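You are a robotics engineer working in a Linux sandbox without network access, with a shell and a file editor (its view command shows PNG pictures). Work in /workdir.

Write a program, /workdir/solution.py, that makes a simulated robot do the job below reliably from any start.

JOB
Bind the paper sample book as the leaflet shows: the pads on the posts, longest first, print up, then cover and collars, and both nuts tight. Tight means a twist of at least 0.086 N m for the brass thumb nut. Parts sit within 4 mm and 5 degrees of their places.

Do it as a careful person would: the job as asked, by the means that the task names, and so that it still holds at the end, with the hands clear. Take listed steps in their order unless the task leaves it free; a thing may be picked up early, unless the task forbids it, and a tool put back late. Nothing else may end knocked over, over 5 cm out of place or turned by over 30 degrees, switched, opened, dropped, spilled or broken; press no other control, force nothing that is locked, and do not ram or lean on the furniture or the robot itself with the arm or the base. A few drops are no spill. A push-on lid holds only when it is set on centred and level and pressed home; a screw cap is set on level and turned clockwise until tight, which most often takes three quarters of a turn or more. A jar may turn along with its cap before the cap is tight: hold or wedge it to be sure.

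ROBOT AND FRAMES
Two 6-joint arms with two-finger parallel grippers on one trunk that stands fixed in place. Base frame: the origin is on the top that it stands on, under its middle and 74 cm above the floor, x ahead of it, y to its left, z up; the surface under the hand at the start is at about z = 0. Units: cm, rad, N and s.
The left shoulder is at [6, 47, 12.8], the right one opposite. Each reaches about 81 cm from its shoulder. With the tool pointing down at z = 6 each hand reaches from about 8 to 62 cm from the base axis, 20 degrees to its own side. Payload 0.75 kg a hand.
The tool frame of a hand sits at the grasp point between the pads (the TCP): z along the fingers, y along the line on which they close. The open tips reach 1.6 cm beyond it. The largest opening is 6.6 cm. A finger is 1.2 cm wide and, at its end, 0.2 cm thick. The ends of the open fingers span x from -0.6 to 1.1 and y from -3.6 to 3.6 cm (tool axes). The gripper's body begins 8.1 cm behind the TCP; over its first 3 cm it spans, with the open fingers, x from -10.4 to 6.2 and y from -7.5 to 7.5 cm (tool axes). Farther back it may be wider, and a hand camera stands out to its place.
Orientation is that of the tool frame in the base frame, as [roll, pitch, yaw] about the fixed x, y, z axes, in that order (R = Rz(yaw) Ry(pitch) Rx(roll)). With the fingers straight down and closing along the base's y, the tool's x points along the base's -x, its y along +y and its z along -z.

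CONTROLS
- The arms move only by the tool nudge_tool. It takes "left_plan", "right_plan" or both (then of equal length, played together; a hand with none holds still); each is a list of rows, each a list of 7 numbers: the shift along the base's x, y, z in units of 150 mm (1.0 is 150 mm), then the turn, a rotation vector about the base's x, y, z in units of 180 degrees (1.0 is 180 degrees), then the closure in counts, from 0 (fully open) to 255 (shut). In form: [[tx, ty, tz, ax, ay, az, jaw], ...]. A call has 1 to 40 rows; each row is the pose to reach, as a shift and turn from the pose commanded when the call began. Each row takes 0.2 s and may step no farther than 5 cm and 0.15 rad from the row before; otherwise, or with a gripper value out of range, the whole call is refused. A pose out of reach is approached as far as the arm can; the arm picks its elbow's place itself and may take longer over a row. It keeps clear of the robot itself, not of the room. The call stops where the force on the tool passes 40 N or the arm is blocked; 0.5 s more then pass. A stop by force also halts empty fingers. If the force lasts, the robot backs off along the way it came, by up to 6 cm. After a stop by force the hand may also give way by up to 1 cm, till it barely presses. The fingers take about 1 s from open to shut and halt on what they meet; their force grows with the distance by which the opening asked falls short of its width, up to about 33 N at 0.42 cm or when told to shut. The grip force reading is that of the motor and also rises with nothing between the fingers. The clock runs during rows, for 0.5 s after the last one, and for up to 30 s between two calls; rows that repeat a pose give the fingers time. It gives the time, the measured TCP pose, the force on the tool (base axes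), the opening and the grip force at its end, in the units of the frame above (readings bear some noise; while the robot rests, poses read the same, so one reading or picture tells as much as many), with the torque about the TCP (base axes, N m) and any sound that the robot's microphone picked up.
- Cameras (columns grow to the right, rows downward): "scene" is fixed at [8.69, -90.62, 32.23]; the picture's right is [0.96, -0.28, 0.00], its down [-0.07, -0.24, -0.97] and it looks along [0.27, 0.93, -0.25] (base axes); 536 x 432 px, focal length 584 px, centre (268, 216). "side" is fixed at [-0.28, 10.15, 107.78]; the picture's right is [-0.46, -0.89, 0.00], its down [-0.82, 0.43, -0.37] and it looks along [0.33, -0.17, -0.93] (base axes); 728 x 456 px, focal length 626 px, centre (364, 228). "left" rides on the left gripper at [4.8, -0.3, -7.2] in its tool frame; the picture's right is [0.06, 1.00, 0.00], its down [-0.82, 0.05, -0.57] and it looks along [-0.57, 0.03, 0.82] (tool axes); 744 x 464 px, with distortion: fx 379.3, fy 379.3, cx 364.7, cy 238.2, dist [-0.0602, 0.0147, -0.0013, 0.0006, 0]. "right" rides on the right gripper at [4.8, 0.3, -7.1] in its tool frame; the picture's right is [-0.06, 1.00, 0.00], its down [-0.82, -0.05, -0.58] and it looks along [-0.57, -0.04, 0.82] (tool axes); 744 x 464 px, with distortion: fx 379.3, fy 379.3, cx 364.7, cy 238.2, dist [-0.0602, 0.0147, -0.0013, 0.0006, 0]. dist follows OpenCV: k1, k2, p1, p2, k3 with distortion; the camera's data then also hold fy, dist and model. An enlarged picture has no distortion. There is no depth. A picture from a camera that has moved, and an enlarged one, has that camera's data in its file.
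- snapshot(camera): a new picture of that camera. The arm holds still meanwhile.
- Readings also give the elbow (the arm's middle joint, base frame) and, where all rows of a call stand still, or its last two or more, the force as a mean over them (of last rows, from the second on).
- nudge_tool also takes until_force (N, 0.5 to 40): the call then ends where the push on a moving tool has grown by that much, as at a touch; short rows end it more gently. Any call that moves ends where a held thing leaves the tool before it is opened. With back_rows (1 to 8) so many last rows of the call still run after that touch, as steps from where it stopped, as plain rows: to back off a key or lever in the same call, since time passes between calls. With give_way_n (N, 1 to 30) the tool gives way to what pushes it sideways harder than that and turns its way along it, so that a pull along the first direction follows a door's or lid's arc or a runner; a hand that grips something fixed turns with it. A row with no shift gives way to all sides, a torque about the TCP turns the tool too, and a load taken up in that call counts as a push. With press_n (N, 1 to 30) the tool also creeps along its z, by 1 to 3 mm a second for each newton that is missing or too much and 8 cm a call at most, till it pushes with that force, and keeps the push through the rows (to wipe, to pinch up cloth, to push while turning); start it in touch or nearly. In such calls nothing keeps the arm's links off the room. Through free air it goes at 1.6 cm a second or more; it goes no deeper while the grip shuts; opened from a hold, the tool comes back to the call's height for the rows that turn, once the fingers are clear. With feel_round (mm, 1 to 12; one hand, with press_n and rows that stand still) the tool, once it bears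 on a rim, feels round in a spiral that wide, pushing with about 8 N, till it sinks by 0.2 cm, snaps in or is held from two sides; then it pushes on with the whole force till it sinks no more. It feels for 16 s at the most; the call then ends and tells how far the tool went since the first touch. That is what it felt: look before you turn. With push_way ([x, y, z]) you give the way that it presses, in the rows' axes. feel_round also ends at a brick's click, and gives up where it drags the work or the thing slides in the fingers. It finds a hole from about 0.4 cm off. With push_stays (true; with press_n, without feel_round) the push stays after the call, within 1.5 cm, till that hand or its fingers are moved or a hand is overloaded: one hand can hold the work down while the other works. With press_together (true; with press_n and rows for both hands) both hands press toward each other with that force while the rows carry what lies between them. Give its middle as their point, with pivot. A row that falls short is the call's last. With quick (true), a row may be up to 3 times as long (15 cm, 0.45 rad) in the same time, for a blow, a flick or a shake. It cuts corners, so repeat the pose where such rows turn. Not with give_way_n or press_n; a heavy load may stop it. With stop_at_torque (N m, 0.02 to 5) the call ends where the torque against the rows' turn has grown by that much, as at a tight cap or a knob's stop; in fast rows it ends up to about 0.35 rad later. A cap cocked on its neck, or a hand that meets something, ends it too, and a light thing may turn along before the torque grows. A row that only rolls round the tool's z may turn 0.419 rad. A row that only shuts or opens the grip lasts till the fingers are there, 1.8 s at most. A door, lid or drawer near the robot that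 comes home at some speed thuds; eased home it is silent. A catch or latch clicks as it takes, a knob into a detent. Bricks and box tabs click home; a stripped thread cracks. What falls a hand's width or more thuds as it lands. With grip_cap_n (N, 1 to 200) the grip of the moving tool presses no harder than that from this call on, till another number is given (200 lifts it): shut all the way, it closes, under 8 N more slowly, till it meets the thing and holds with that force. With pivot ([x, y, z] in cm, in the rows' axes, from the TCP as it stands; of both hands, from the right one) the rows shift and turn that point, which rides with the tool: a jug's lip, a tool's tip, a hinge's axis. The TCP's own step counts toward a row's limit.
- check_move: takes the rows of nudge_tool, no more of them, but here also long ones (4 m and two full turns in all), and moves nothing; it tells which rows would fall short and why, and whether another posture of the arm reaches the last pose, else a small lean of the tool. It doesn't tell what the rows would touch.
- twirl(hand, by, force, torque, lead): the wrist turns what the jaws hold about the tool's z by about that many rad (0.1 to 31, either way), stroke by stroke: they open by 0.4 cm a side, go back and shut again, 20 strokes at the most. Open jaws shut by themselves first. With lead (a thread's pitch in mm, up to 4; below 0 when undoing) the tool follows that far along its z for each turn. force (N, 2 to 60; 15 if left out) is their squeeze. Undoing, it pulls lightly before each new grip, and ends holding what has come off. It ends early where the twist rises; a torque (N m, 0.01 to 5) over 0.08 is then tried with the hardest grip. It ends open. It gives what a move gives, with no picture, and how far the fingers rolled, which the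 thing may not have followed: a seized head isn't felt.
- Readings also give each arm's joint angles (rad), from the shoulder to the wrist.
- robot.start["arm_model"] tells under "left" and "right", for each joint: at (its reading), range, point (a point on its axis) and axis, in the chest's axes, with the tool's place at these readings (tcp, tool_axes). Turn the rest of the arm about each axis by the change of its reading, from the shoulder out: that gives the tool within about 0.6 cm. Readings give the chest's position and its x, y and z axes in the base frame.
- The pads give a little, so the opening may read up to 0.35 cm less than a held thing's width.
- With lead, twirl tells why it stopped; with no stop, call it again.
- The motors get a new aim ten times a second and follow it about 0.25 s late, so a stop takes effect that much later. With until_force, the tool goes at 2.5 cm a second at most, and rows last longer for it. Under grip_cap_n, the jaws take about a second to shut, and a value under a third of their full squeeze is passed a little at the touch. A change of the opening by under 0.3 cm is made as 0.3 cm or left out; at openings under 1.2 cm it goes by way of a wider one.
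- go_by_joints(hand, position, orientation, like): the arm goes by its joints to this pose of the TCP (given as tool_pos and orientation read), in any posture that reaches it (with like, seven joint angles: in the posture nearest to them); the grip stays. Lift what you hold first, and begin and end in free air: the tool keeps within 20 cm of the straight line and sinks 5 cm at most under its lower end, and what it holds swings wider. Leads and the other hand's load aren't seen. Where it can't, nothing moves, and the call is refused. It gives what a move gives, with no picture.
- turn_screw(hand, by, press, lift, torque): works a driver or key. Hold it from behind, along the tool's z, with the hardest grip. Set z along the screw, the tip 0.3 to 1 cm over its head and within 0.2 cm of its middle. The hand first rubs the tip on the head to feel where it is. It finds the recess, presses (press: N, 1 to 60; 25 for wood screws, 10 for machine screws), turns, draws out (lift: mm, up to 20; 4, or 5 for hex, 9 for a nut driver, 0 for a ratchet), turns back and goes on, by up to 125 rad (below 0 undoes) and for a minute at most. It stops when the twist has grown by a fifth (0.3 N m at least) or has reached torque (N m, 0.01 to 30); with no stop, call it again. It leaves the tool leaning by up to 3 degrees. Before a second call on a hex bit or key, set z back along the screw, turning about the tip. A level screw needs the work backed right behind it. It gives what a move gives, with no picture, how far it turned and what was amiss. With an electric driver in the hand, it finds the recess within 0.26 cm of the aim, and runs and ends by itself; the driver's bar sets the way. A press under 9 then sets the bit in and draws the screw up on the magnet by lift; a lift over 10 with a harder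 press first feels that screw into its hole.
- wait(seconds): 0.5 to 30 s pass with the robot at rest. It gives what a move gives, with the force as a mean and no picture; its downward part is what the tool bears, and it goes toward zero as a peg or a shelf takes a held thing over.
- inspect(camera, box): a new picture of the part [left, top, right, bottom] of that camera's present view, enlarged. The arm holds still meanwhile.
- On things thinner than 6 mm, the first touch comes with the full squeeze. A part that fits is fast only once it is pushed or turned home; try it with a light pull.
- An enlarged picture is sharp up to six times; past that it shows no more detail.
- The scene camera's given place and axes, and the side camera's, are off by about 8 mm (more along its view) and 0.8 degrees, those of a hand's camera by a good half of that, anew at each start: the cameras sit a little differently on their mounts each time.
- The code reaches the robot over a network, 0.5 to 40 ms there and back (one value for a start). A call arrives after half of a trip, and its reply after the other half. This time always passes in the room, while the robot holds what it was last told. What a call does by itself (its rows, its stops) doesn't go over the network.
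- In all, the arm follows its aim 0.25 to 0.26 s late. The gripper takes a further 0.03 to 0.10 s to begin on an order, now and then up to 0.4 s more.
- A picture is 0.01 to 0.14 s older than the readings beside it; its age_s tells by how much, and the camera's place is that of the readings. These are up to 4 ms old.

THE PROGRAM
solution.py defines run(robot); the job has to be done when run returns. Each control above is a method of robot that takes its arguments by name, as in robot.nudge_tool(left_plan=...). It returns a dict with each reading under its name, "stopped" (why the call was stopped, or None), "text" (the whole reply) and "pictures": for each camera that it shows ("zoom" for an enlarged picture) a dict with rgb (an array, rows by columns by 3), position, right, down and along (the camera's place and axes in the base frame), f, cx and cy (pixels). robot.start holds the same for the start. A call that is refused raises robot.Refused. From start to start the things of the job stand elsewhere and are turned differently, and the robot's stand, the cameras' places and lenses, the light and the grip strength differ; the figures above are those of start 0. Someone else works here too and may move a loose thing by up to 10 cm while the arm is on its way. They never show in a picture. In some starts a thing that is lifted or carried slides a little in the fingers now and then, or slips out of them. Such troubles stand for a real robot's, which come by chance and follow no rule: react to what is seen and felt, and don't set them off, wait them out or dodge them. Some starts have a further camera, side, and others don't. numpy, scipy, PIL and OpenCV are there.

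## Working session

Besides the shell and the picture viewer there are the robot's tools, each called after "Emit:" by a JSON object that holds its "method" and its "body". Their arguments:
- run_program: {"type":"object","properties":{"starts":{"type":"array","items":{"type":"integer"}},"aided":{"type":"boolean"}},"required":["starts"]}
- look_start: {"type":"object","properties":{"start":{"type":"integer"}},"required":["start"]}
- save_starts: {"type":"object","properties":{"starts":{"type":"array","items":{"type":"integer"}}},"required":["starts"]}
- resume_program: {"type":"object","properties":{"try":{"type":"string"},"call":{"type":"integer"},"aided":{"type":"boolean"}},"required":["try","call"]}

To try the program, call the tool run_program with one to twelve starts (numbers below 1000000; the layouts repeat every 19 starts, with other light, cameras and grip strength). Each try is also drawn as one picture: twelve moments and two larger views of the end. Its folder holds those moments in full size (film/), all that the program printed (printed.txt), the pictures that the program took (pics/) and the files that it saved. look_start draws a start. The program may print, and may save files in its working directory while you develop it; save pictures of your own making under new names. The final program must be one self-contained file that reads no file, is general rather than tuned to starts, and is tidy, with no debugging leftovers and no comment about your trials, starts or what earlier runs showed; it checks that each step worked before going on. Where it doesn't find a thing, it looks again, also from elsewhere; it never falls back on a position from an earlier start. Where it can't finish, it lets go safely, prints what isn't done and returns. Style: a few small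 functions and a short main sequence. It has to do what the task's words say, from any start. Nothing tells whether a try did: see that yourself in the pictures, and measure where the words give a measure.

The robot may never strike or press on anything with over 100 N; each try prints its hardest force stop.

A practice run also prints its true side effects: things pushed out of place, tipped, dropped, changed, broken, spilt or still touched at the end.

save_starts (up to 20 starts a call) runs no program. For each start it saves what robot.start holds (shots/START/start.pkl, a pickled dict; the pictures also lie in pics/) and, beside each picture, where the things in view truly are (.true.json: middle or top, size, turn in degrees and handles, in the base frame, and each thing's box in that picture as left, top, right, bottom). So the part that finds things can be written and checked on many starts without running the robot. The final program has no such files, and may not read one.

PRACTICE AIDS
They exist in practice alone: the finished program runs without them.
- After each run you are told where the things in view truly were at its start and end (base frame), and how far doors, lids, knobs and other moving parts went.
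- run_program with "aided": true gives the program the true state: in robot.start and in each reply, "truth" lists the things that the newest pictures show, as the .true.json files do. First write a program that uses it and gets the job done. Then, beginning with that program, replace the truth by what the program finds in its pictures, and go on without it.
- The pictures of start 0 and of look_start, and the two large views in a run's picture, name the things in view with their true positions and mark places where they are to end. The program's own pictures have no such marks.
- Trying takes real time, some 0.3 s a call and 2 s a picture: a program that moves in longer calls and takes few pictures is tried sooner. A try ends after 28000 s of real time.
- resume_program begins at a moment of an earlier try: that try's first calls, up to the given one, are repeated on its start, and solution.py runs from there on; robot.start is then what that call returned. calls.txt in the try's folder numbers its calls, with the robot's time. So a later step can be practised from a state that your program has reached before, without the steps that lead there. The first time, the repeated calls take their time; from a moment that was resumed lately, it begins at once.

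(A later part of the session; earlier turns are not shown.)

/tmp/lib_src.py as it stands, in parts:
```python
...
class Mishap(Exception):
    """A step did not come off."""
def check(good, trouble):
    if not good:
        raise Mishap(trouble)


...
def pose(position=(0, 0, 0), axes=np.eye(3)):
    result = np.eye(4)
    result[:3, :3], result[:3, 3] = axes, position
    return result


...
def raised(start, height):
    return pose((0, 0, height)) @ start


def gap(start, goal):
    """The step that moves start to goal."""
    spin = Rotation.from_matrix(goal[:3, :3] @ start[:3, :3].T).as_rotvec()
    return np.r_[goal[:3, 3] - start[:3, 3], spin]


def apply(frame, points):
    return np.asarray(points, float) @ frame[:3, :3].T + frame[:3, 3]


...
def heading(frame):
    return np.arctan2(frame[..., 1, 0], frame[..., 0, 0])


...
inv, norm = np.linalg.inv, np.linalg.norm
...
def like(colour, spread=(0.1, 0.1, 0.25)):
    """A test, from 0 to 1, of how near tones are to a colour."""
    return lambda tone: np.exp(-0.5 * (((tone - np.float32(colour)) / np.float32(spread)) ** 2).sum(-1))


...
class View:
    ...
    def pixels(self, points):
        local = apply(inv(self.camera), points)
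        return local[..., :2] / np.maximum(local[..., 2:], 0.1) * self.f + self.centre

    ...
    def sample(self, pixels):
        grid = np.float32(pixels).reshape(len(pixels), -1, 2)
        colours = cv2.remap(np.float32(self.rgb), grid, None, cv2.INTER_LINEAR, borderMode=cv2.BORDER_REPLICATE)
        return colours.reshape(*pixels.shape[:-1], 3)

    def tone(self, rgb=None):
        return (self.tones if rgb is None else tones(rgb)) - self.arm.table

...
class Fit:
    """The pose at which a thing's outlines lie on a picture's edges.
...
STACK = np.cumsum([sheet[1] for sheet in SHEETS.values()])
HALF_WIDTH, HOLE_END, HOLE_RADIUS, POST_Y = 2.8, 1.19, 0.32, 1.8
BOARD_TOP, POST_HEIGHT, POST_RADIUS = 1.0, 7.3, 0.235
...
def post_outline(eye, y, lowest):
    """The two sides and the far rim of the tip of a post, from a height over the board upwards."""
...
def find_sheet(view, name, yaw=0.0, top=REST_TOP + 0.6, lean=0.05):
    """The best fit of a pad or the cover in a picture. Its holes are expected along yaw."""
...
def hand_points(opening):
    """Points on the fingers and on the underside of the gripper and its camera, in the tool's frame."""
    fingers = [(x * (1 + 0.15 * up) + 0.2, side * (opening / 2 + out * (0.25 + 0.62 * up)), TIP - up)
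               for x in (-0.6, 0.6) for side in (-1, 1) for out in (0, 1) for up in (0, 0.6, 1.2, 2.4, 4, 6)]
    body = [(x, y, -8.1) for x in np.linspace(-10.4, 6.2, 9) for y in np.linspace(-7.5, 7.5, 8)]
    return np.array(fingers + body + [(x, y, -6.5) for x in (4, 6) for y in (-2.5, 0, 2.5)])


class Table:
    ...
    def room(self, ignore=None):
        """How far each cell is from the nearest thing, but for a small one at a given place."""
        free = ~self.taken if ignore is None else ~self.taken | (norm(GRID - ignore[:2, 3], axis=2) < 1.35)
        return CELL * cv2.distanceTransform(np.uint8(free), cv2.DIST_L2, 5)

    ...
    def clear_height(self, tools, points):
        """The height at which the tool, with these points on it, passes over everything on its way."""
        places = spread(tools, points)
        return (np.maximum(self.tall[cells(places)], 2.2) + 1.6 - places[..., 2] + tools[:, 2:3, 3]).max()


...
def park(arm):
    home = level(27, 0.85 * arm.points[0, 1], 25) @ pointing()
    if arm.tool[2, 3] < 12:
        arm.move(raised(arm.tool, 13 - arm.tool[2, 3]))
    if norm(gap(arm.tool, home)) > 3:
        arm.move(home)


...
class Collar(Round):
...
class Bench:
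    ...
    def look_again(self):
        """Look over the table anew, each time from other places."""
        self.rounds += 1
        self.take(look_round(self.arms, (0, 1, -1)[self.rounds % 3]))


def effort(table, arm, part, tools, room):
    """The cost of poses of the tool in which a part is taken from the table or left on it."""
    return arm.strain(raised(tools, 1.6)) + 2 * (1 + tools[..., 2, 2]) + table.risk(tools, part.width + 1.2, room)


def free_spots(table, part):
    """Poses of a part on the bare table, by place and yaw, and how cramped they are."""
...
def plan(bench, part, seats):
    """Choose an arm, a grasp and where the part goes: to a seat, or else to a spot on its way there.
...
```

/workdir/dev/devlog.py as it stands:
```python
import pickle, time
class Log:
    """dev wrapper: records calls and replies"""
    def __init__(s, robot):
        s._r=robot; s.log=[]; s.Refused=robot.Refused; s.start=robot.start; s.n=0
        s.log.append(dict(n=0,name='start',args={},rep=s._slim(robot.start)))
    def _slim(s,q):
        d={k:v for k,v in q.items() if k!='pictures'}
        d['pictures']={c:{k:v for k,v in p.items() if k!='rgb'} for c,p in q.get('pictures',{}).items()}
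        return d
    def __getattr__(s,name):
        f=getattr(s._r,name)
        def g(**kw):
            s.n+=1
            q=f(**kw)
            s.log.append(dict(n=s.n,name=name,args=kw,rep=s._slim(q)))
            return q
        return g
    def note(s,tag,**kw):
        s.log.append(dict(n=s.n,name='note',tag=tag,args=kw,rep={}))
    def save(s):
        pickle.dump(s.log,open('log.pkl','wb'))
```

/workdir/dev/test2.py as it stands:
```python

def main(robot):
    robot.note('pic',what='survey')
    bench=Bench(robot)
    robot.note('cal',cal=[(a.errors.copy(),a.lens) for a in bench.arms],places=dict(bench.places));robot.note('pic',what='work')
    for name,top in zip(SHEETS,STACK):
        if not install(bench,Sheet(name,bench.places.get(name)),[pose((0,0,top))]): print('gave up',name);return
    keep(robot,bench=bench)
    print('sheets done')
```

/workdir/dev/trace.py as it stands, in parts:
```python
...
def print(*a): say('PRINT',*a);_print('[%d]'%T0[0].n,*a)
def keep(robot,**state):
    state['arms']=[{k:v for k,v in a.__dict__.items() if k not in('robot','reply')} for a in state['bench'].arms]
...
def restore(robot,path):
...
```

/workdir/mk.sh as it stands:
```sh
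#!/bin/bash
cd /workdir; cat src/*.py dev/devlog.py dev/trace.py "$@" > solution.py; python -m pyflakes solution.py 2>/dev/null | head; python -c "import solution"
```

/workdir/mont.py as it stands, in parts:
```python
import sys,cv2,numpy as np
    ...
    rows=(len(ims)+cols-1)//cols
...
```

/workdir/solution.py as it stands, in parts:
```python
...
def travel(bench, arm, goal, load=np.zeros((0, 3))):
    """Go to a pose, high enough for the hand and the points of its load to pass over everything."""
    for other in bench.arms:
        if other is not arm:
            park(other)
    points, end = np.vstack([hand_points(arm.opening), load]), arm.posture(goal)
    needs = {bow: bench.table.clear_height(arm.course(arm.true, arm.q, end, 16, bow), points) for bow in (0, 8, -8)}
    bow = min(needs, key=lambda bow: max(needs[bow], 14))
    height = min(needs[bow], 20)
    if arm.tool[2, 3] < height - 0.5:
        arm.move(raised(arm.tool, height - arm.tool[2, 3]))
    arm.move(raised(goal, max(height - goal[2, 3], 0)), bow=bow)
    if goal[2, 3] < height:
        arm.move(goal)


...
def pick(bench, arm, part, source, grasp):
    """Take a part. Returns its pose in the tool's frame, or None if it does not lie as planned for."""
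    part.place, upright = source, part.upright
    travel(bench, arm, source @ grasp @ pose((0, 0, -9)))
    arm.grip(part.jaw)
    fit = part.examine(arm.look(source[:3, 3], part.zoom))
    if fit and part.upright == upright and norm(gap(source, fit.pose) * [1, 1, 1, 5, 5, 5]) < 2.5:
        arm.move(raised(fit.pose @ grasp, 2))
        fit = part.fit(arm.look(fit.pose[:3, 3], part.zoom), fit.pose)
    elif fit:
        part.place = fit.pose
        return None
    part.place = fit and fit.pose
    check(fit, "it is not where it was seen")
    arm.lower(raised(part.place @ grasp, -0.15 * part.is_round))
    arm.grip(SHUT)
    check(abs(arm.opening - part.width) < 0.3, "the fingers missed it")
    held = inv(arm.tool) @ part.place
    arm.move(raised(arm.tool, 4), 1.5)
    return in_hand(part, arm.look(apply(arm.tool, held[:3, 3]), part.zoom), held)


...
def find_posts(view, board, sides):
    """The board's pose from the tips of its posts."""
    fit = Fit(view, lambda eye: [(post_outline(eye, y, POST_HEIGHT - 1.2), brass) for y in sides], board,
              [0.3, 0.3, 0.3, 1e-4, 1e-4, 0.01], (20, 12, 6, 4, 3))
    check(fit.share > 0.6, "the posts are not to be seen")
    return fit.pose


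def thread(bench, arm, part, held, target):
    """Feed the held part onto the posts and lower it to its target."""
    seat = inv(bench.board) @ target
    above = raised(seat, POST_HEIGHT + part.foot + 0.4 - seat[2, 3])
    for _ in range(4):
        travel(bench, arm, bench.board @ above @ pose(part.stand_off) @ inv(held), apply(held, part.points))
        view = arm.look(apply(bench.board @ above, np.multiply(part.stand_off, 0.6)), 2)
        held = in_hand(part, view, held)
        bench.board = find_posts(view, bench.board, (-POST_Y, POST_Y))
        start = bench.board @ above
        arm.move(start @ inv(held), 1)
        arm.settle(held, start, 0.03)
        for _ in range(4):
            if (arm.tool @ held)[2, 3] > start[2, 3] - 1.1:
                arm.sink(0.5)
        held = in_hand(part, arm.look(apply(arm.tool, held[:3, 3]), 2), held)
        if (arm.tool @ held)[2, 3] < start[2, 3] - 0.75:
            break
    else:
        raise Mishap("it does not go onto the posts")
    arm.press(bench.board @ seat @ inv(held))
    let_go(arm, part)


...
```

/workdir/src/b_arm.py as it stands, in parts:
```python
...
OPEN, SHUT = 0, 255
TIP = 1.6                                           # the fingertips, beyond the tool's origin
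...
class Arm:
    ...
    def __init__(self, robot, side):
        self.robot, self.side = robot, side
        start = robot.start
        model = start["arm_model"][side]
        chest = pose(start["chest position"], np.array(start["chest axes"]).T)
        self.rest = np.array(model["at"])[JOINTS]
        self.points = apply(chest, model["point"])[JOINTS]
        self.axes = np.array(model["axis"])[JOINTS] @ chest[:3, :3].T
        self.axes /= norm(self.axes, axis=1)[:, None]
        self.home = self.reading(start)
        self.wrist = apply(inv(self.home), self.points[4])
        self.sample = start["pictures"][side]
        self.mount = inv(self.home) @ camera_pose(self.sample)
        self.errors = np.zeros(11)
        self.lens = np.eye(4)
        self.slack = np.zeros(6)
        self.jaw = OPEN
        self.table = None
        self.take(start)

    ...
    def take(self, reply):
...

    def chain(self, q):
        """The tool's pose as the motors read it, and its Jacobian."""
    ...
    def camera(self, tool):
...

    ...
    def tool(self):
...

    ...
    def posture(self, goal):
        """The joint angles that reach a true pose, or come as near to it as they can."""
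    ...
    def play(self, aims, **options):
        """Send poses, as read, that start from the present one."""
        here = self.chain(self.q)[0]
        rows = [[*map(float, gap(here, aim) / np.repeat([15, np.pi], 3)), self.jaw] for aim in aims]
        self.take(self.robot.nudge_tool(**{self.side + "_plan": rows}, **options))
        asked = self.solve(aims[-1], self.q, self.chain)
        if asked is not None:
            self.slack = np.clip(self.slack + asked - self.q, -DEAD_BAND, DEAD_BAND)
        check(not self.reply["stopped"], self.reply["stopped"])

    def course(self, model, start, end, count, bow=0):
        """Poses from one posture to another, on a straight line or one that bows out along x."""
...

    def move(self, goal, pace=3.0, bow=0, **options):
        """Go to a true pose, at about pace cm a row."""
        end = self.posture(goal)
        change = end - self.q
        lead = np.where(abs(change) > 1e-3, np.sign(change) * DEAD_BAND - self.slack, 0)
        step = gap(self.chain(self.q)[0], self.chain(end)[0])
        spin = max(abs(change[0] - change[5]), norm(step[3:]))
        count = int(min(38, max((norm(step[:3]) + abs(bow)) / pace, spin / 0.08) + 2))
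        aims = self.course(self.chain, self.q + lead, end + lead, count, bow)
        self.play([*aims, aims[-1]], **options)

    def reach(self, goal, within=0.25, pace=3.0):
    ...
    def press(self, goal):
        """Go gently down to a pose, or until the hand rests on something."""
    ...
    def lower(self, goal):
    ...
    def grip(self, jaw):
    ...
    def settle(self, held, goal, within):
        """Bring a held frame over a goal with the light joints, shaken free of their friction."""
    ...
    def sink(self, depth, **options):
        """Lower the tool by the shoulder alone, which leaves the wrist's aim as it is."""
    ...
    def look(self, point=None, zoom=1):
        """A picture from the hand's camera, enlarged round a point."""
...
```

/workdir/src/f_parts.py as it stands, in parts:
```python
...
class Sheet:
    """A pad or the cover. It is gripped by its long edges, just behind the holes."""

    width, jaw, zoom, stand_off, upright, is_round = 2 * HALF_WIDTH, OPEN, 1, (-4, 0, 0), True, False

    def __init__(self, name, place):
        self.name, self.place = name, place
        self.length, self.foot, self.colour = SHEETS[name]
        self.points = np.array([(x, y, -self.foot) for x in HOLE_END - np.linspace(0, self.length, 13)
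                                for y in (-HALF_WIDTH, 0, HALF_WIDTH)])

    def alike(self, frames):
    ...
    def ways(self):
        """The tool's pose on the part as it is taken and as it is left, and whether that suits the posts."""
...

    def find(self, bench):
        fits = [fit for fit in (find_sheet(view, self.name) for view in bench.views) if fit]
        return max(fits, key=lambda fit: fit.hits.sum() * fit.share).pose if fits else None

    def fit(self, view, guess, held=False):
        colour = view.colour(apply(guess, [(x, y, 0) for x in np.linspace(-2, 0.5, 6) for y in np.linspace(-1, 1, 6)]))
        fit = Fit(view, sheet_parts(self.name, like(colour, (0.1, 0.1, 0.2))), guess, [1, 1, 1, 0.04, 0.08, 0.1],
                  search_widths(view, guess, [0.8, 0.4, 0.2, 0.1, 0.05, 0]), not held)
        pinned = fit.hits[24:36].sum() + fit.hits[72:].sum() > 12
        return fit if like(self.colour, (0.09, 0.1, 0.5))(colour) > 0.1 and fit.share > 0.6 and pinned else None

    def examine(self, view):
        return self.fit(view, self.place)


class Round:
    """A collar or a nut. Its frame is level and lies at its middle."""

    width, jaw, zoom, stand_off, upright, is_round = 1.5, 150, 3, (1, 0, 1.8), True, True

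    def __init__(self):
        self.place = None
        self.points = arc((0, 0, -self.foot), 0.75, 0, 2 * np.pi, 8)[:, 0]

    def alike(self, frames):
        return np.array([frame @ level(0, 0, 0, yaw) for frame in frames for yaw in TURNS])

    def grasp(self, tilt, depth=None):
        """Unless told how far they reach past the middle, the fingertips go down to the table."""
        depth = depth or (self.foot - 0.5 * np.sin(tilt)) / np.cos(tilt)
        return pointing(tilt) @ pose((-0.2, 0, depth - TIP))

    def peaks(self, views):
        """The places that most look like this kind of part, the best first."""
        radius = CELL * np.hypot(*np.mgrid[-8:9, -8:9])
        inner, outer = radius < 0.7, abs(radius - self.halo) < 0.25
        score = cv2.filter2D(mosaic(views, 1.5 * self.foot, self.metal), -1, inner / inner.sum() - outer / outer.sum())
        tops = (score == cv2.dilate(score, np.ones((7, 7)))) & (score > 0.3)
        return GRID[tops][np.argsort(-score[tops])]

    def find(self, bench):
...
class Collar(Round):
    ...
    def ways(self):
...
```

```bash
cd /workdir && python - <<'E'
import re
def sub(f,a,b):
    s=open(f).read(); assert a in s,(f,a); open(f,'w').write(s.replace(a,b))
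sub('src/f_parts.py','''        pinned = fit.hits[24:36].sum() + fit.hits[72:].sum() > 12
        return fit if like(self.colour, (0.09, 0.1, 0.5))(colour) > 0.1 and fit.share > 0.6 and pinned else None

    def examine(self, view):
        return self.fit(view, self.place)
''','''        pinned = fit.hits[24:36].sum() + fit.hits[72:].sum() > 12
        middle = view.tone(view.sample(view.pixels(apply(fit.pose, self.points[4:-3:3] * (1, 1, 0)))[None]))
        known = held or like(self.colour, (0.09, 0.1, 0.5))(middle).max() > 0.1
        return fit if known and pinned and fit.share > 0.6 else None

    def examine(self, view):
        return self.fit(view, self.place) or find_sheet(view, self.name, heading(self.place))
''')
sub('src/f_parts.py','pose((-0.2, 0, depth - TIP))','pose((-0.05, 0, depth - TIP))')
sub('src/b_arm.py','''        self.take(self.robot.nudge_tool(**{self.side + "_plan": rows}, **options))
''','''        self.take(self.robot.nudge_tool(**{self.side + "_plan": rows}, **options))
''')
sub('src/b_arm.py','''        self.jaw = OPEN
''','''        self.jaw, self.held = OPEN, None
''')
E
cat > src/h_handle.py <<'E'


# ---------------------------------------------------------------- handling

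def travel(bench, arm, goal, load=np.zeros((0, 3))):
    """Go to a pose, high enough for the hand and the points of its load to pass over everything."""
    for other in bench.arms:
        if other is not arm:
            park(other)
    points, end = np.vstack([hand_points(arm.opening), load]), arm.posture(goal)
    needs = {bow: bench.table.clear_height(arm.course(arm.true, arm.q, end, 16, bow), points) for bow in (0, 8, -8)}
    bow = min(needs, key=lambda bow: max(needs[bow], 14))
    height = min(needs[bow], 20)
    if arm.tool[2, 3] < height - 0.5:
        arm.move(raised(arm.tool, height - arm.tool[2, 3]))
    arm.move(raised(goal, max(height - goal[2, 3], 0)), bow=bow)
    if goal[2, 3] < height:
        arm.move(goal)


def carry(bench, arm, part, place):
    travel(bench, arm, place @ inv(arm.held), apply(arm.held, part.points))


def measure_hold(arm, part, view=None):
    """See how the part sits in the fingers now."""
    check(arm.opening > part.width - 0.35, "it has slipped out of the fingers")
    view = view or arm.look(apply(arm.tool, arm.held[:3, 3]), part.zoom)
    fit = part.fit(view, view.tool @ arm.held, True)
    check(fit, "it does not sit well in the fingers")
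    arm.held = inv(view.tool) @ fit.pose


def pick(bench, arm, part, source, grasp):
    """Take a part, unless it turns out to lie otherwise than planned for."""
    part.place, upright = source, part.upright
    travel(bench, arm, source @ grasp @ pose((0, 0, -9)))
    arm.grip(part.jaw)
    fit = part.examine(arm.look(source[:3, 3], part.zoom))
    if fit and part.upright == upright and norm(gap(source, fit.pose) * [1, 1, 1, 5, 5, 5]) < 2.5:
        arm.move(raised(fit.pose @ grasp, 2))
        fit = part.fit(arm.look(fit.pose[:3, 3], part.zoom), fit.pose)
    elif fit:
        part.place = fit.pose
        return False
    part.place = fit and fit.pose
    check(fit, "it is not where it was seen")
    arm.lower(raised(part.place @ grasp, -0.15 * part.is_round))
    arm.grip(SHUT)
    check(abs(arm.opening - part.width) < 0.3, "the fingers missed it")
    arm.held, part.place = inv(arm.tool) @ part.place, None
    arm.move(raised(arm.tool, 4), 1.5)
    measure_hold(arm, part)
    return True


def let_go(arm, part):
    arm.held = None
    arm.grip(part.jaw)
    arm.move(raised(arm.tool, 3), 1.5)


def put_down(bench, arm, part, spot, grasp):
    travel(bench, arm, raised(spot @ grasp, 2), apply(arm.held, part.points))
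    check(arm.opening > part.width - 0.35, "it has slipped out of the fingers")
    arm.held, part.place = None, spot
    arm.lower(raised(spot @ grasp, 0.1))
    let_go(arm, part)


def find_posts(view, board, sides):
    """The board's pose from the tips of its posts."""
    fit = Fit(view, lambda eye: [(post_outline(eye, y, POST_HEIGHT - 1.2), brass) for y in sides], board,
              [0.3, 0.3, 0.3, 1e-4, 1e-4, 0.01], (20, 12, 6, 4, 3))
    check(fit.share > 0.6, "the posts are not to be seen")
    return fit.pose


def thread(bench, arm, part, target):
    """Feed the held part onto the posts and lower it to its target."""
    seat = inv(bench.board) @ target
    above = raised(seat, POST_HEIGHT + part.foot + 0.4 - seat[2, 3])
    for _ in range(4):
        carry(bench, arm, part, bench.board @ above @ pose(part.stand_off))
        view = arm.look(apply(bench.board @ above, np.multiply(part.stand_off, 0.6)), 2)
        measure_hold(arm, part, view)
        bench.board = find_posts(view, bench.board, (-POST_Y, POST_Y))
        start = bench.board @ above
        arm.move(start @ inv(arm.held), 1)
        arm.settle(arm.held, start, 0.03)
        for _ in range(4):
            if (arm.tool @ arm.held)[2, 3] > start[2, 3] - 1.1:
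                arm.sink(0.5)
        measure_hold(arm, part)
        if (arm.tool @ arm.held)[2, 3] < start[2, 3] - 0.75:
            break
    else:
        raise Mishap("it does not go onto the posts")
    goal, arm.held = raised(bench.board @ seat @ inv(arm.held), 0.15), None
    arm.press(goal)
    let_go(arm, part)
E
cat > src/i_main.py <<'E'


def is_seated(bench, arm, part, target):
    travel(bench, arm, raised(target, 11.5 - target[2, 3]) @ part.ways()[1][0] @ pose((0, 0, -1)))
    fit = part.fit(arm.look(target[:3, 3], part.zoom), target)
    return fit and norm(gap(target, fit.pose)[:3]) < 0.4


def free_hands(bench, part):
    """After a mishap, put down what a hand holds, or else open it."""
    for arm in bench.arms:
        if arm.held is not None and arm.opening > part.width - 0.35:
            grasp = inv(arm.held)
            spots, cramped = free_spots(bench.table, part)
            cost = cramped + effort(bench.table, arm, part, spots @ grasp, bench.table.room())
            put_down(bench, arm, part, spots.reshape(-1, 4, 4)[cost.argmin()], grasp)
        elif arm.jaw == SHUT:
            let_go(arm, part)


def install(bench, part, seats):
    """Bring a part from wherever it lies to one of the seats, and strike that seat off."""
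    for _ in range(10):
        try:
            free_hands(bench, part)
            if part.place is None and part.is_round:
                part.place = part.find(bench)
            if part.place is None:
                bench.look_again()
                part.place = part.find(bench)
            check(part.place is not None, "it is nowhere to be seen")
            arm, source, first, last, target, direct = plan(bench, part, seats)
            if not pick(bench, arm, part, source, first):
                continue
            if not direct:
                put_down(bench, arm, part, target, last)
                continue
            thread(bench, arm, part, target)
            check(is_seated(bench, arm, part, target), "it is not at its place")
            seats.pop(np.argmin([norm((bench.board @ seat - target)[:3, 3]) for seat in seats]))
            return True
        except Mishap as mishap:
            print(f"{part.name}: {mishap}")
    return False
E
./mk.sh dev/test2.py
```

```text
(no output)
```

Emit:
{"method": "run_program", "body": {"starts": [40]}}

```text
start 40: the program crashed; ended at 385 s after 245 calls; force stops 0; side effects: wj pad yellow is still touched; picture: runs/013_start40/film.png
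truly, at the start (base frame, cm): black sample pad middle [25.1, -32.0, 1.7], turned -109.0 degrees; purple sample pad middle [34.6, 53.7, 1.7], turned -97.0 degrees; blue sample pad middle [32.4, 36.6, 1.7], turned -97.0 degrees; teal sample pad middle [30.6, -15.7, 1.7], turned -109.0 degrees; green sample pad middle [33.5, 45.2, 1.7], turned -97.0 degrees; yellow sample pad middle [33.3, -7.5, 1.7], turned -109.0 degrees; orange sample pad middle [27.9, -23.9, 1.7], turned -109.0 degrees; red sample pad middle [31.3, 28.1, 1.7], turned -97.0 degrees; pink sample pad middle [47.7, 34.2, 1.7], turned -92.0 degrees; leather cover middle [47.4, 25.7, 1.7], turned -92.0 degrees; steel collar middle [20.1, 3.0, 0.3], turned -12.0 degrees; steel collar middle [43.0, 0.6, 0.3], turned -57.0 degrees; brass thumb nut middle [44.9, -21.1, 0.7], turned 88.0 degrees; brass thumb nut middle [29.7, 0.6, 0.6], turned -164.0 degrees; back board middle [31.3, 10.0, 4.4], turned -90.0 degrees; leaflet middle [63.6, 5.9, 13.3], turned -93.0 degrees
truly, at the end (base frame, cm): black sample pad middle [31.7, 10.0, 1.3], turned -90.0 degrees; purple sample pad middle [32.4, 9.9, 1.9], turned -89.0 degrees; blue sample pad middle [33.2, 10.0, 2.5], turned -90.0 degrees; teal sample pad middle [33.9, 10.0, 3.1], turned -90.0 degrees; green sample pad middle [34.7, 10.0, 3.7], turned -90.0 degrees; yellow sample pad middle [31.4, 9.8, 12.2], turned -90.0 degrees; orange sample pad middle [27.9, -23.9, 1.7], turned -109.0 degrees; red sample pad middle [31.4, 28.1, 1.7], turned -97.0 degrees; pink sample pad middle [47.7, 34.2, 1.7], turned -92.0 degrees; leather cover middle [47.4, 25.7, 1.7], turned -92.0 degrees; steel collar middle [20.1, 3.0, 0.3], turned -12.0 degrees; steel collar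 middle [43.0, 0.6, 0.3], turned -57.0 degrees; brass thumb nut middle [44.9, -21.1, 0.7], turned 88.0 degrees; brass thumb nut middle [29.7, 0.6, 0.6], turned -164.0 degrees; back board middle [31.3, 10.0, 4.4], turned -90.0 degrees; ribbed rest middle [47.6, 29.9, 0.7], turned -92.0 degrees
[243] yellow pad: the posts are not to be seen
Traceback (most recent call last):
  File "solution.py", line 1136, in run
    try: (globals().get('main') or _run)(robot)
         ~~~~~~~~~~~~~~~~~~~~~~~~~~~~~~~^^^^^^^
  File "solution.py", line 1145, in main
    if not install(bench,Sheet(name,bench.places.get(name)),[pose((0,0,top))]): print('gave up',name);return
           ~~~~~~~^^^^^^^^^^^^^^^^^^^^^^^^^^^^^^^^^^^^^^^^^^^^^^^^^^^^^^^^^^^^
  File "solution.py", line 1026, in install
    free_hands(bench, part)
    ~~~~~~~~~~^^^^^^^^^^^^^
  File "solution.py", line 1017, in free_hands
    put_down(bench, arm, part, spots.reshape(-1, 4, 4)[cost.argmin()], grasp)
    ~~~~~~~~^^^^^^^^^^^^^^^^^^^^^^^^^^^^^^^^^^^^^^^^^^^^^^^^^^^^^^^^^^^^^^^^^
  File "solution.py", line 964, in put_down
    travel(bench, arm, raised(spot @ grasp, 2), apply(arm.held, part.points))
    ~~~~~~^^^^^^^^^^^^^^^^^^^^^^^^^^^^^^^^^^^^^^^^^^^^^^^^^^^^^^^^^^^^^^^^^^^
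  File "solution.py", line 916, in travel
    arm.move(raised(goal, max(height - goal[2, 3], 0)), bow=bow)
    ~~~~~~~~^^^^^^^^^^^^^^^^^^^^^^^^^^^^^^^^^^^^^^^^^^^^^^^^^^^^
  File "solution.py", line 206, in move
    self.play([*aims, aims[-1]], **options)
    ~~~~~~~~~^^^^^^^^^^^^^^^^^^^^^^^^^^^^^^
  File "solution.py", line 183, in play
    self.take(self.robot.nudge_tool(**{self.side + "_plan": rows}, **options))
              ~~~~~~~~~~~~~~~~~~~~~^^^^^^^^^^^^^^^^^^^^^^^^^^^^^^^^^^^^^^^^^^
  File "solution.py", line 1060, in g
    q=f(**kw)
Refused: row 16 steps farther than a row can; nothing moved
```

```bash
cd /workdir && tail -14 runs/013_start40/trace.txt | cut -c1-170; python mont.py 2 744 runs/013_start40/d0243*.jpg runs/013_start40/d02[01]*posts.jpg
```

```text
[220]   settle True [-0.  -0.  -0.8] [ 2.3  1.8 -0. ]
[221]   sink [38.8   9.89  8.3 ] [-4.0, 4.3, -0.1]
[222]   held ok 0.85 [-0.  -0.1  1.3] [-0.7 -2.9 -0.4] at [40.57 10.    7.41]
[223]   press [0.9 0.2 0.2] [0.1 0.1 0.1] [0.0, -2.4, 2.6]
[228]   fit ok 0.85 [ 0.3  0.6 -0.1] [-0.1  0.   0.2] at [40.65  9.96  3.97]
[228] PLAN yellow pad left from [38.2 -9.2  2. ] -18.0 tilt 24.0 to [40.6  9.9  4.6] -0.0 True
[232]   fit ok 1.00 [ 1.2 -1.  -1. ] [ 0.2  0.4 -0.1] at [38.35 -9.31  1.9 ]
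[234]   fit ok 1.00 [-0.2 -0.4 -0. ] [-0.1 -0.  -0. ] at [38.33 -9.35  1.9 ]
[237]   press [ 1.8 -1.   4.6] [-0.2 -0.7 -0.4] [-0.9, 3.8, 9.1]
[238]   grip 255 5.47 [36.1  -8.42  3.12]
[240]   held ok 0.83 [0.9 1.8 0. ] [0.4 0.  0.4] at [38.13 -8.93  4.69]
[243]   held ok 0.85 [-0.1  0.  -0. ] [-0.  -0.2 -0.1] at [36.67  9.96  9.39]
[243]   posts BAD 0.38 [ 0.2 -0.  -0.2] [-0.  -0.   0.1] at [40.62  9.95  1.02]
[243] PRINT yellow pad: the posts are not to be seen
```

View /workdir/v.png

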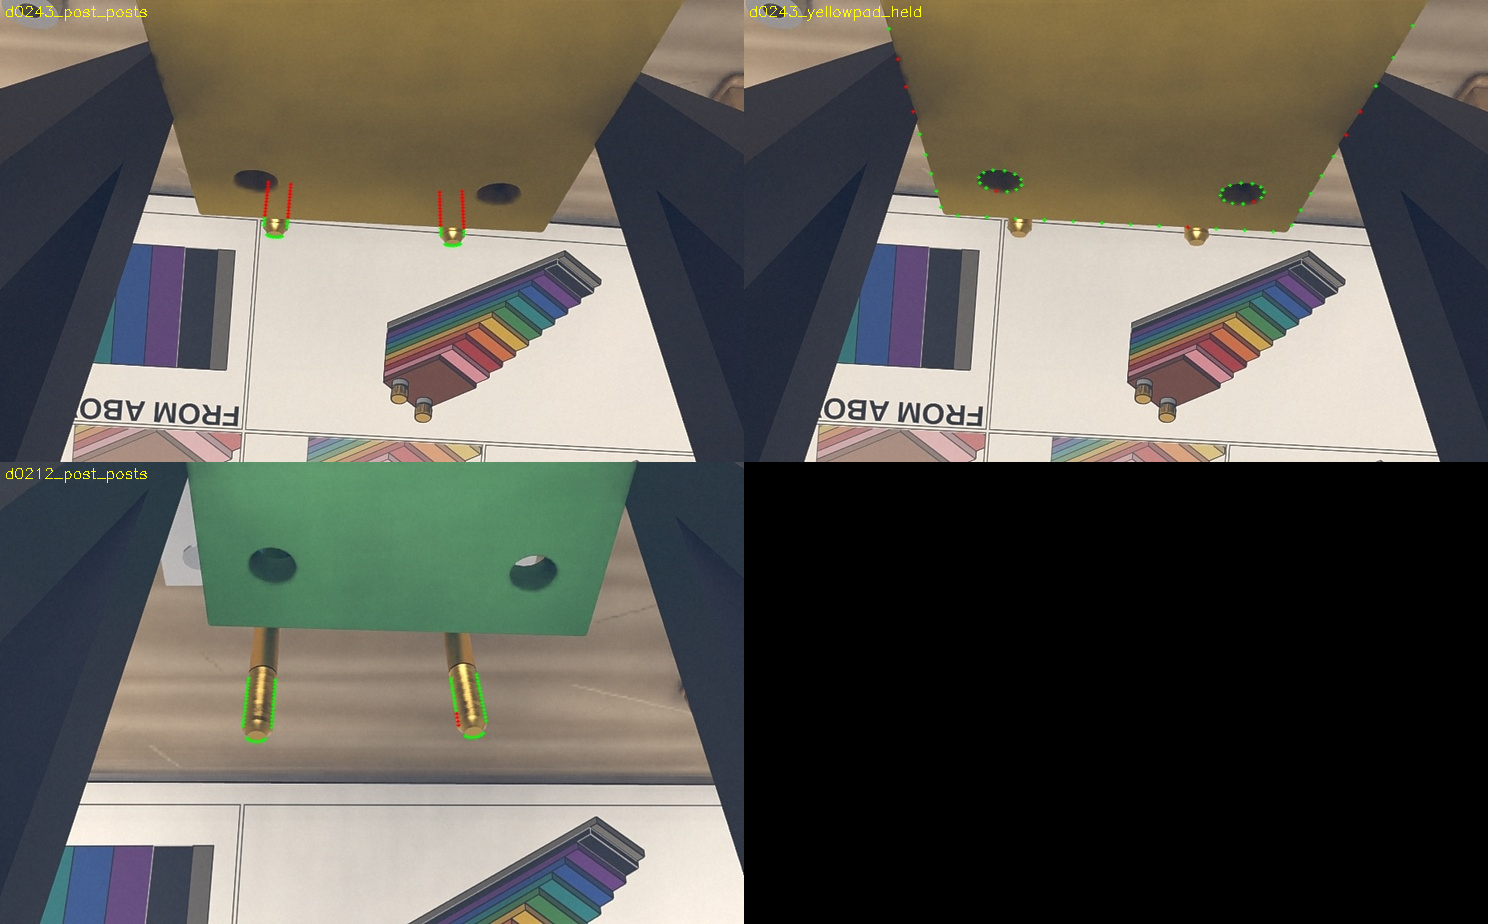

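```bash
cd /workdir && cat > dev/sub.py <<'E'
def sub(f,a,b):
    s=open(f).read(); assert s.count(a)==1,(f,a,s.count(a)); open(f,'w').write(s.replace(a,b))
E
python - <<'E'
from dev.sub import sub
sub('src/b_arm.py','''        step = gap(self.chain(self.q)[0], self.chain(end)[0])
        spin = max(abs(change[0] - change[5]), norm(step[3:]))
        count = int(min(38, max((norm(step[:3]) + abs(bow)) / pace, spin / 0.08) + 2))
        aims = self.course(self.chain, self.q + lead, end + lead, count, bow)
        self.play([*aims, aims[-1]], **options)
''','''        rough = self.course(self.chain, self.q, end, 12, bow)
        steps = norm(np.reshape([gap(a, b) for a, b in zip(rough, rough[1:])], (12, 2, 3)), axis=2)
        count = int(12 * (steps / (1.3 * pace, 0.11)).max()) + 2
        aims = self.course(self.chain, self.q + lead, end + lead, count, bow)
        self.play([*aims, aims[-1]][:40])
        if count > 38:
            self.move(goal, pace)
''')
sub('src/b_arm.py','def move(self, goal, pace=3.0, bow=0, **options):','def move(self, goal, pace=3.0, bow=0):')
sub('src/f_parts.py','''width, jaw, zoom, stand_off, upright, is_round = 2 * HALF_WIDTH, OPEN, 1, (-4, 0, 0), True, False''','''width, jaw, zoom, upright, is_round = 2 * HALF_WIDTH, OPEN, 1, True, False''')
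sub('src/f_parts.py','''width, jaw, zoom, stand_off, upright, is_round = 1.5, 150, 3, (1, 0, 1.8), True, True''','''width, jaw, zoom, upright, is_round = 1.5, 150, 3, True, True''')
sub('src/f_parts.py','''    def find(self, bench):
        fits =''','''    def stand_off(self, eye):
        """How far off its way onto the posts it lets an eye, given in its frame, see their tips."""
        return np.array([-HOLE_END - 3 * (HOLE_END - eye[0]) / eye[2], 0, 0])

    def find(self, bench):
        fits =''')
sub('src/f_parts.py','''    def peaks(self, views):''','''    def stand_off(self, eye):
        return np.array([1, 0, 1.8])

    def peaks(self, views):''')
sub('src/h_handle.py','''        carry(bench, arm, part, bench.board @ above @ pose(part.stand_off))
        view = arm.look(apply(bench.board @ above, np.multiply(part.stand_off, 0.6)), 2)
''','''        aside = part.stand_off(arm.camera(inv(arm.held))[:3, 3])
        carry(bench, arm, part, bench.board @ above @ pose(aside))
        view = arm.look(apply(bench.board @ above, 0.6 * aside), 2)
''')
E
./mk.sh dev/test2.py
```

```text
(no output)
```

Emit:
{"method": "run_program", "body": {"starts": [40]}}

```text
start 40: the program ran to its end; ended at 659 s after 425 calls; force stops 0; side effects: none; picture: runs/014_start40/film.png
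truly, at the start (base frame, cm): black sample pad middle [25.1, -32.0, 1.7], turned -109.0 degrees; purple sample pad middle [34.6, 53.7, 1.7], turned -97.0 degrees; blue sample pad middle [32.4, 36.6, 1.7], turned -97.0 degrees; teal sample pad middle [30.6, -15.7, 1.7], turned -109.0 degrees; green sample pad middle [33.5, 45.2, 1.7], turned -97.0 degrees; yellow sample pad middle [33.3, -7.5, 1.7], turned -109.0 degrees; orange sample pad middle [27.9, -23.9, 1.7], turned -109.0 degrees; red sample pad middle [31.3, 28.1, 1.7], turned -97.0 degrees; pink sample pad middle [47.7, 34.2, 1.7], turned -92.0 degrees; leather cover middle [47.4, 25.7, 1.7], turned -92.0 degrees; steel collar middle [20.1, 3.0, 0.3], turned -12.0 degrees; steel collar middle [43.0, 0.6, 0.3], turned -57.0 degrees; brass thumb nut middle [44.9, -21.1, 0.7], turned 88.0 degrees; brass thumb nut middle [29.7, 0.6, 0.6], turned -164.0 degrees; back board middle [31.3, 10.0, 4.4], turned -90.0 degrees; leaflet middle [63.6, 5.9, 13.3], turned -93.0 degrees
truly, at the end (base frame, cm): black sample pad middle [31.7, 10.0, 1.3], turned -90.0 degrees; purple sample pad middle [32.4, 9.9, 1.9], turned -89.0 degrees; blue sample pad middle [33.2, 9.9, 2.5], turned -89.0 degrees; teal sample pad middle [34.0, 10.0, 3.1], turned -90.0 degrees; green sample pad middle [34.7, 10.1, 3.7], turned -90.0 degrees; yellow sample pad middle [35.4, 9.9, 4.3], turned -89.0 degrees; orange sample pad middle [36.1, 9.9, 4.9], turned -89.0 degrees; red sample pad middle [36.9, 10.0, 5.5], turned -91.0 degrees; pink sample pad middle [37.7, 9.9, 6.1], turned -88.0 degrees; leather cover middle [38.5, 10.0, 6.6], turned -90.0 degrees; steel collar middle [20.1, 3.0, 0.3], turned -12.0 degrees; steel collar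 middle [43.0, 0.6, 0.3], turned -57.0 degrees; brass thumb nut middle [44.9, -21.1, 0.7], turned 88.0 degrees; brass thumb nut middle [29.7, 0.6, 0.6], turned -164.0 degrees; back board middle [31.3, 10.0, 4.4], turned -90.0 degrees; leaflet middle [63.6, 5.9, 13.3], turned -93.0 degrees
[166] teal pad: it is not where it was seen
[425] sheets done
```

```bash
cd /workdir && grep -n -A8 "PLAN teal pad left" runs/014_start40/trace.txt | cut -c1-170 | head -24; grep -E "settle|PLAN|press" runs/014_start40/trace.txt | tail -32| cut -c1-150; python mont.py 2 744 runs/014_start40/d016[0-6]*.jpg runs/014_start40/d0425*.jpg; ls runs/014_start40/*.pkl
```

```text
58:[159] PLAN teal pad left from [22.  -4.   0.6] 15.0 tilt 0.0 to [40.7  9.9  3.4] 0.0 True
59-[164]   fit ok 1.00 [-1.7 -1.1  0.3] [-0.  -0.1 -1.3] at [21.83 -4.11  0.63]
60-[166]   fit BAD 0.05 [-1.7  1.   2.1] [-0.   0.1  0.4] at [21.67 -4.    0.83]
61-[166] PRINT teal pad: it is not where it was seen
62:[194] PLAN teal pad left from [15.4 -8.9  0.6] 14.0 tilt 0.0 to [40.7  9.9  3.4] 0.0 True
63-[197]   fit ok 1.00 [ 1.1 -0.4  0.8] [ 0.9  0.1 -0.1] at [15.53 -8.96  0.65]
64-[199]   fit ok 1.00 [-0.2  0.6 -0.2] [0.1 0.6 0.2] at [15.51 -8.9   0.63]
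65-[205]   press [-0.4  0.1  1.5] [ 0.3  0.  -0. ] [-2.9, 16.1, 5.4]
66-[206]   grip 255 5.47 [13.58 -9.41  1.68]
67-[208]   held ok 1.00 [-0.3 -0.2 -0.1] [-0.   0.1  0.1] at [15.71 -8.82  3.84]
68-[211]   held ok 1.00 [-0.   0.   0.1] [-0.1 -0.3 -0.1] at [36.54 10.05  8.39]
69-[211]   posts ok 0.96 [-0.9 -0.3  0.2] [ 0.  -0.  -0.1] at [40.65  9.91  1.01]
70-[213]   settle True [ 0.2 -0.1 -1.1] [0.  1.  0.1]
[159] PLAN teal pad left from [22.  -4.   0.6] 15.0 tilt 0.0 to [40.7  9.9  3.4] 0.0 True
[194] PLAN teal pad left from [15.4 -8.9  0.6] 14.0 tilt 0.0 to [40.7  9.9  3.4] 0.0 True
[205]   press [-0.4  0.1  1.5] [ 0.3  0.  -0. ] [-2.9, 16.1, 5.4]
[213]   settle True [ 0.2 -0.1 -1.1] [0.  1.  0.1]
[217]   press [-0.2  0.7 -2.5] [-0.1  0.4 -0. ] [3.6, -4.7, 11.9]
[222] PLAN green pad left from [39.3 44.4  2. ] -7.0 tilt 0.0 to [40.7  9.9  4. ] -0.0 True
[231]   press [-0.6  0.5  1.3] [ 0.1 -0.2  0.5] [-10.3, 0.2, 17.9]
[243]   settle True [-0.  -0.2 -0.3] [2.4 1.7 0.1]
[246]   press [ 0.3  0.  -1.9] [ 0.6  0.2 -0.4] [2.1, -4.1, 7.5]
[251] PLAN yellow pad left from [38.3 -9.2  2. ] -18.0 tilt 24.0 to [40.6  9.9  4.6] 0.0 True
[260]   press [ 1.6 -0.9  5.1] [-0.5 -0.3 -0.1] [-5.0, 11.5, 6.1]
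[271]   settle True [-0.1 -0.  -0.7] [0.8 1.6 0.1]
[275]   press [ 1.  -0.2 -2.2] [0.2 0.  0.4] [-0.6, -1.3, 8.9]
[280] PLAN orange pad right from [ 32.1 -25.2   2. ] -18.0 tilt 0.0 to [12.   8.   0.6] -60.0 False
[289]   press [-0.  -0.4  1.6] [ 0.1  0.  -0.2] [-8.9, -7.5, 14.1]
[298]   press [-2.8 -0.4  1.3] [0.1 0.4 0.3] [0.1, -6.3, 0.4]
[300] PLAN orange pad left from [12.   8.   0.6] -60.0 tilt 0.0 to [40.7  9.9  5.2] 0.0 True
[310]   press [-0.5  1.   1.3] [0.2 0.  0.4] [-4.5, 6.8, 24.9]
[323]   settle True [-0.1 -0.2 -1.7] [ 1.3  1.3 -0. ]
[326]   press [ 0.   0.5 -2.5] [ 0.3 -0.  -0.3] [5.7, -7.3, 3.6]
[331] PLAN red pad left from [34.9 27.6  2. ] -7.0 tilt 0.0 to [40.7  9.9  5.8] 0.0 True
[338]   press [-1.9  0.4 -2.4] [0.3 0.3 0.1] [1.8, 0.2, 2.5]
[352]   settle True [ 0.1  0.1 -0.3] [1.8 0.9 0. ]
[356]   press [ 0.4 -0.3  2. ] [-0.2 -0.1 -0.2] [-1.7, -0.9, 14.4]
[361] PLAN pink pad left from [50.5 34.1  2. ] -2.0 tilt 12.0 to [40.6  9.9  6.4] 0.0 True
[369]   press [-1.5  0.3 -0.5] [0.2 0.3 0. ] [0.9, -0.2, 2.3]
[387]   settle False [-0.5  1.3 -1.1] [1.1 1.4 0.3]
[393]   press [0.6 0.1 0.8] [-0.1 -0.2  0. ] [1.5, -0.9, 15.0]
[397] PLAN cover left from [49.5 25.6  1.9] -2.0 tilt 0.0 to [40.7  9.9  6.9] 0.0 True
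[405]   press [ 0.6  1.8 -0.2] [-0.2 -0.2 -0.1] [0.7, -1.4, 1.7]
[416]   settle True [ 0.  -0.2 -0.4] [ 0.5  0.7 -0. ]
[420]   press [ 0.1 -0.1  0.5] [-0.   0.1 -0. ] [5.6, -7.1, 2.6]
runs/014_start40/log.pkl
runs/014_start40/state_0425.pkl
```

View /workdir/v.png

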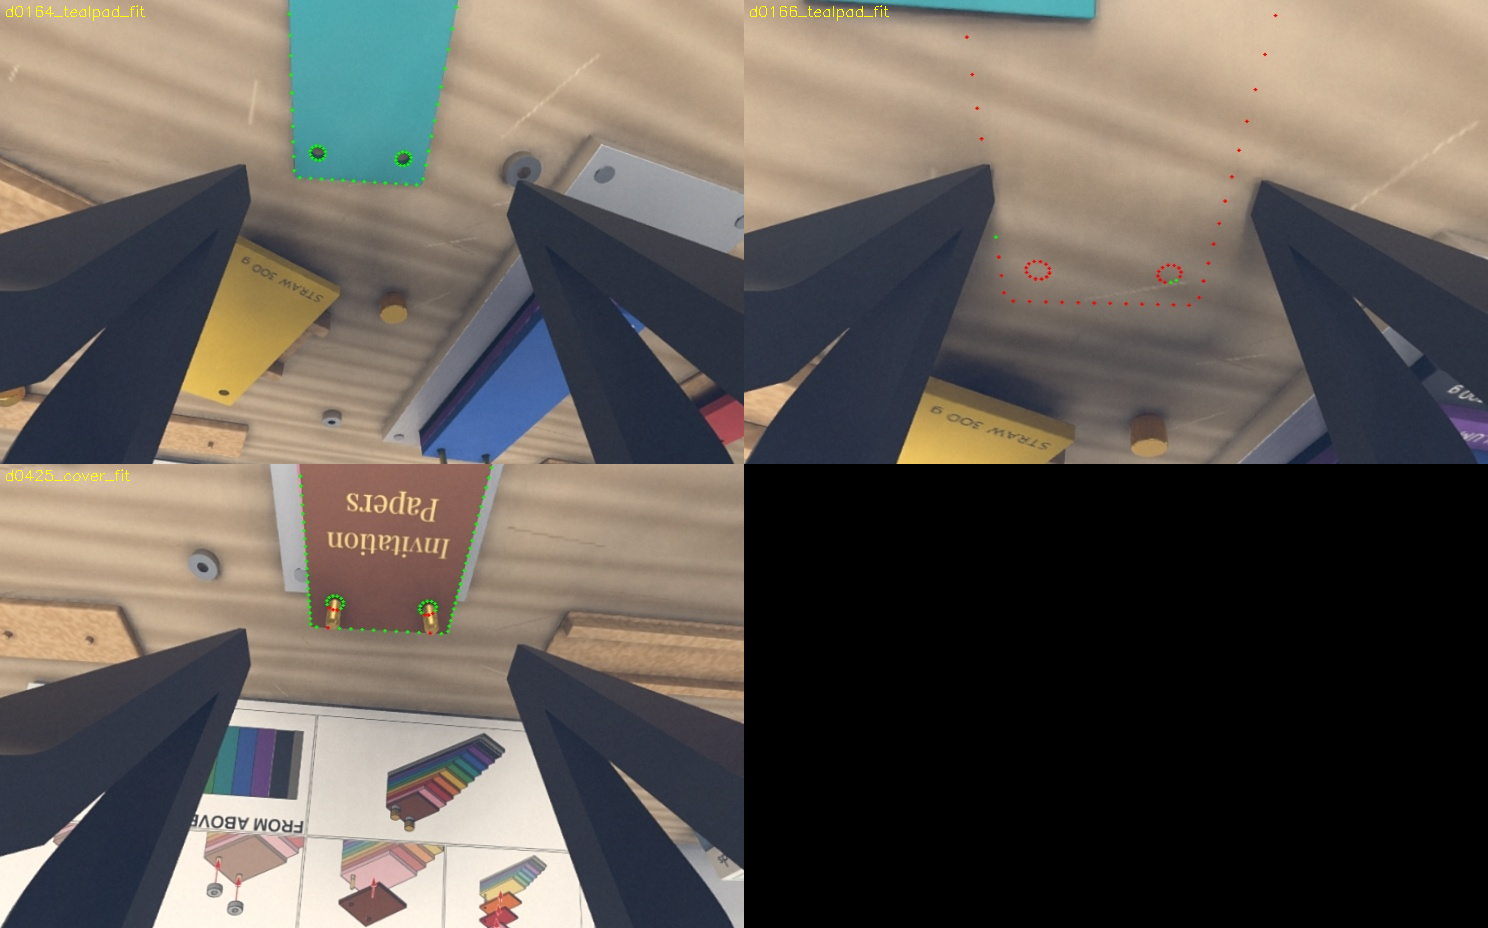

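```bash
cd /workdir && cp runs/014_start40/state_0425.pkl st40_sheets.pkl && cat > dev/test3.py <<'E'

def main(robot):
    bench,st=restore(robot,'/workdir/st40_sheets.pkl')
    seats=[pose((0,y,STACK[-1]+0.3)) for y in (-POST_Y,POST_Y)]
    for k in range(2):
        if not install(bench,Collar(),seats): print('gave up');return
    keep(robot,bench=bench)
    print('collars done')
E
./mk.sh dev/test3.py
```

```text
(no output)
```

Emit:
{"method": "resume_program", "body": {"try": "runs/014_start40", "call": 425}}

```text
start 40: the program ran to its end; ended at 870 s after 137 calls; force stops 2, the hardest at 40 N; side effects: none; picture: runs/015_start40/film.png
truly, at the start (base frame, cm): black sample pad middle [25.1, -32.0, 1.7], turned -109.0 degrees; purple sample pad middle [34.6, 53.7, 1.7], turned -97.0 degrees; blue sample pad middle [32.4, 36.6, 1.7], turned -97.0 degrees; teal sample pad middle [30.6, -15.7, 1.7], turned -109.0 degrees; green sample pad middle [33.5, 45.2, 1.7], turned -97.0 degrees; yellow sample pad middle [33.3, -7.5, 1.7], turned -109.0 degrees; orange sample pad middle [27.9, -23.9, 1.7], turned -109.0 degrees; red sample pad middle [31.3, 28.1, 1.7], turned -97.0 degrees; pink sample pad middle [47.7, 34.2, 1.7], turned -92.0 degrees; leather cover middle [47.4, 25.7, 1.7], turned -92.0 degrees; steel collar middle [20.1, 3.0, 0.3], turned -12.0 degrees; steel collar middle [43.0, 0.6, 0.3], turned -57.0 degrees; brass thumb nut middle [44.9, -21.1, 0.7], turned 88.0 degrees; brass thumb nut middle [29.7, 0.6, 0.6], turned -164.0 degrees; back board middle [31.3, 10.0, 4.4], turned -90.0 degrees; leaflet middle [63.6, 5.9, 13.3], turned -93.0 degrees
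truly, at the end (base frame, cm): black sample pad middle [31.6, 10.0, 1.3], turned -90.0 degrees; purple sample pad middle [32.4, 9.8, 1.9], turned -89.0 degrees; blue sample pad middle [33.2, 9.9, 2.5], turned -89.0 degrees; teal sample pad middle [33.9, 10.0, 3.1], turned -90.0 degrees; green sample pad middle [34.7, 10.0, 3.7], turned -90.0 degrees; yellow sample pad middle [35.4, 9.9, 4.3], turned -88.0 degrees; orange sample pad middle [36.2, 9.9, 4.9], turned -88.0 degrees; red sample pad middle [36.9, 10.2, 5.5], turned -92.0 degrees; pink sample pad middle [37.7, 10.2, 6.1], turned -92.0 degrees; leather cover middle [38.4, 10.2, 6.6], turned -92.0 degrees; steel collar middle [20.1, 3.0, 0.3], turned -12.0 degrees; steel collar middle [50.8, 12.1, 0.3], turned 126.0 degrees; brass thumb nut middle [44.9, -21.1, 0.7], turned 88.0 degrees; brass thumb nut middle [29.7, 0.6, 0.6], turned -164.0 degrees; back board middle [31.3, 10.0, 4.4], turned -90.0 degrees; ribbed rest middle [47.6, 29.9, 0.7], turned -92.0 degrees
[4] collar: it is not where it was seen
[8] collar: it is not where it was seen
[35] collar: it does not sit well in the fingers
[62] collar: the posts are not to be seen
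[78] collar: stopped in row 1 (left hand): the force on the tool passed its limit at 40 N (the readings are from after the stop); the commanded pose is now the measured one
[94] collar: the posts are not to be seen
[111] collar: stopped in row 1 (left hand): the force on the tool passed its limit at 40 N (the readings are from after the stop); the commanded pose is now the measured one
[135] collar: stopped in row 4 (left hand): the held thing left the tool; the commanded pose is now the measured one
[137] collar: no hand can get at it
[137] collar: no hand can get at it
[137] gave up
```

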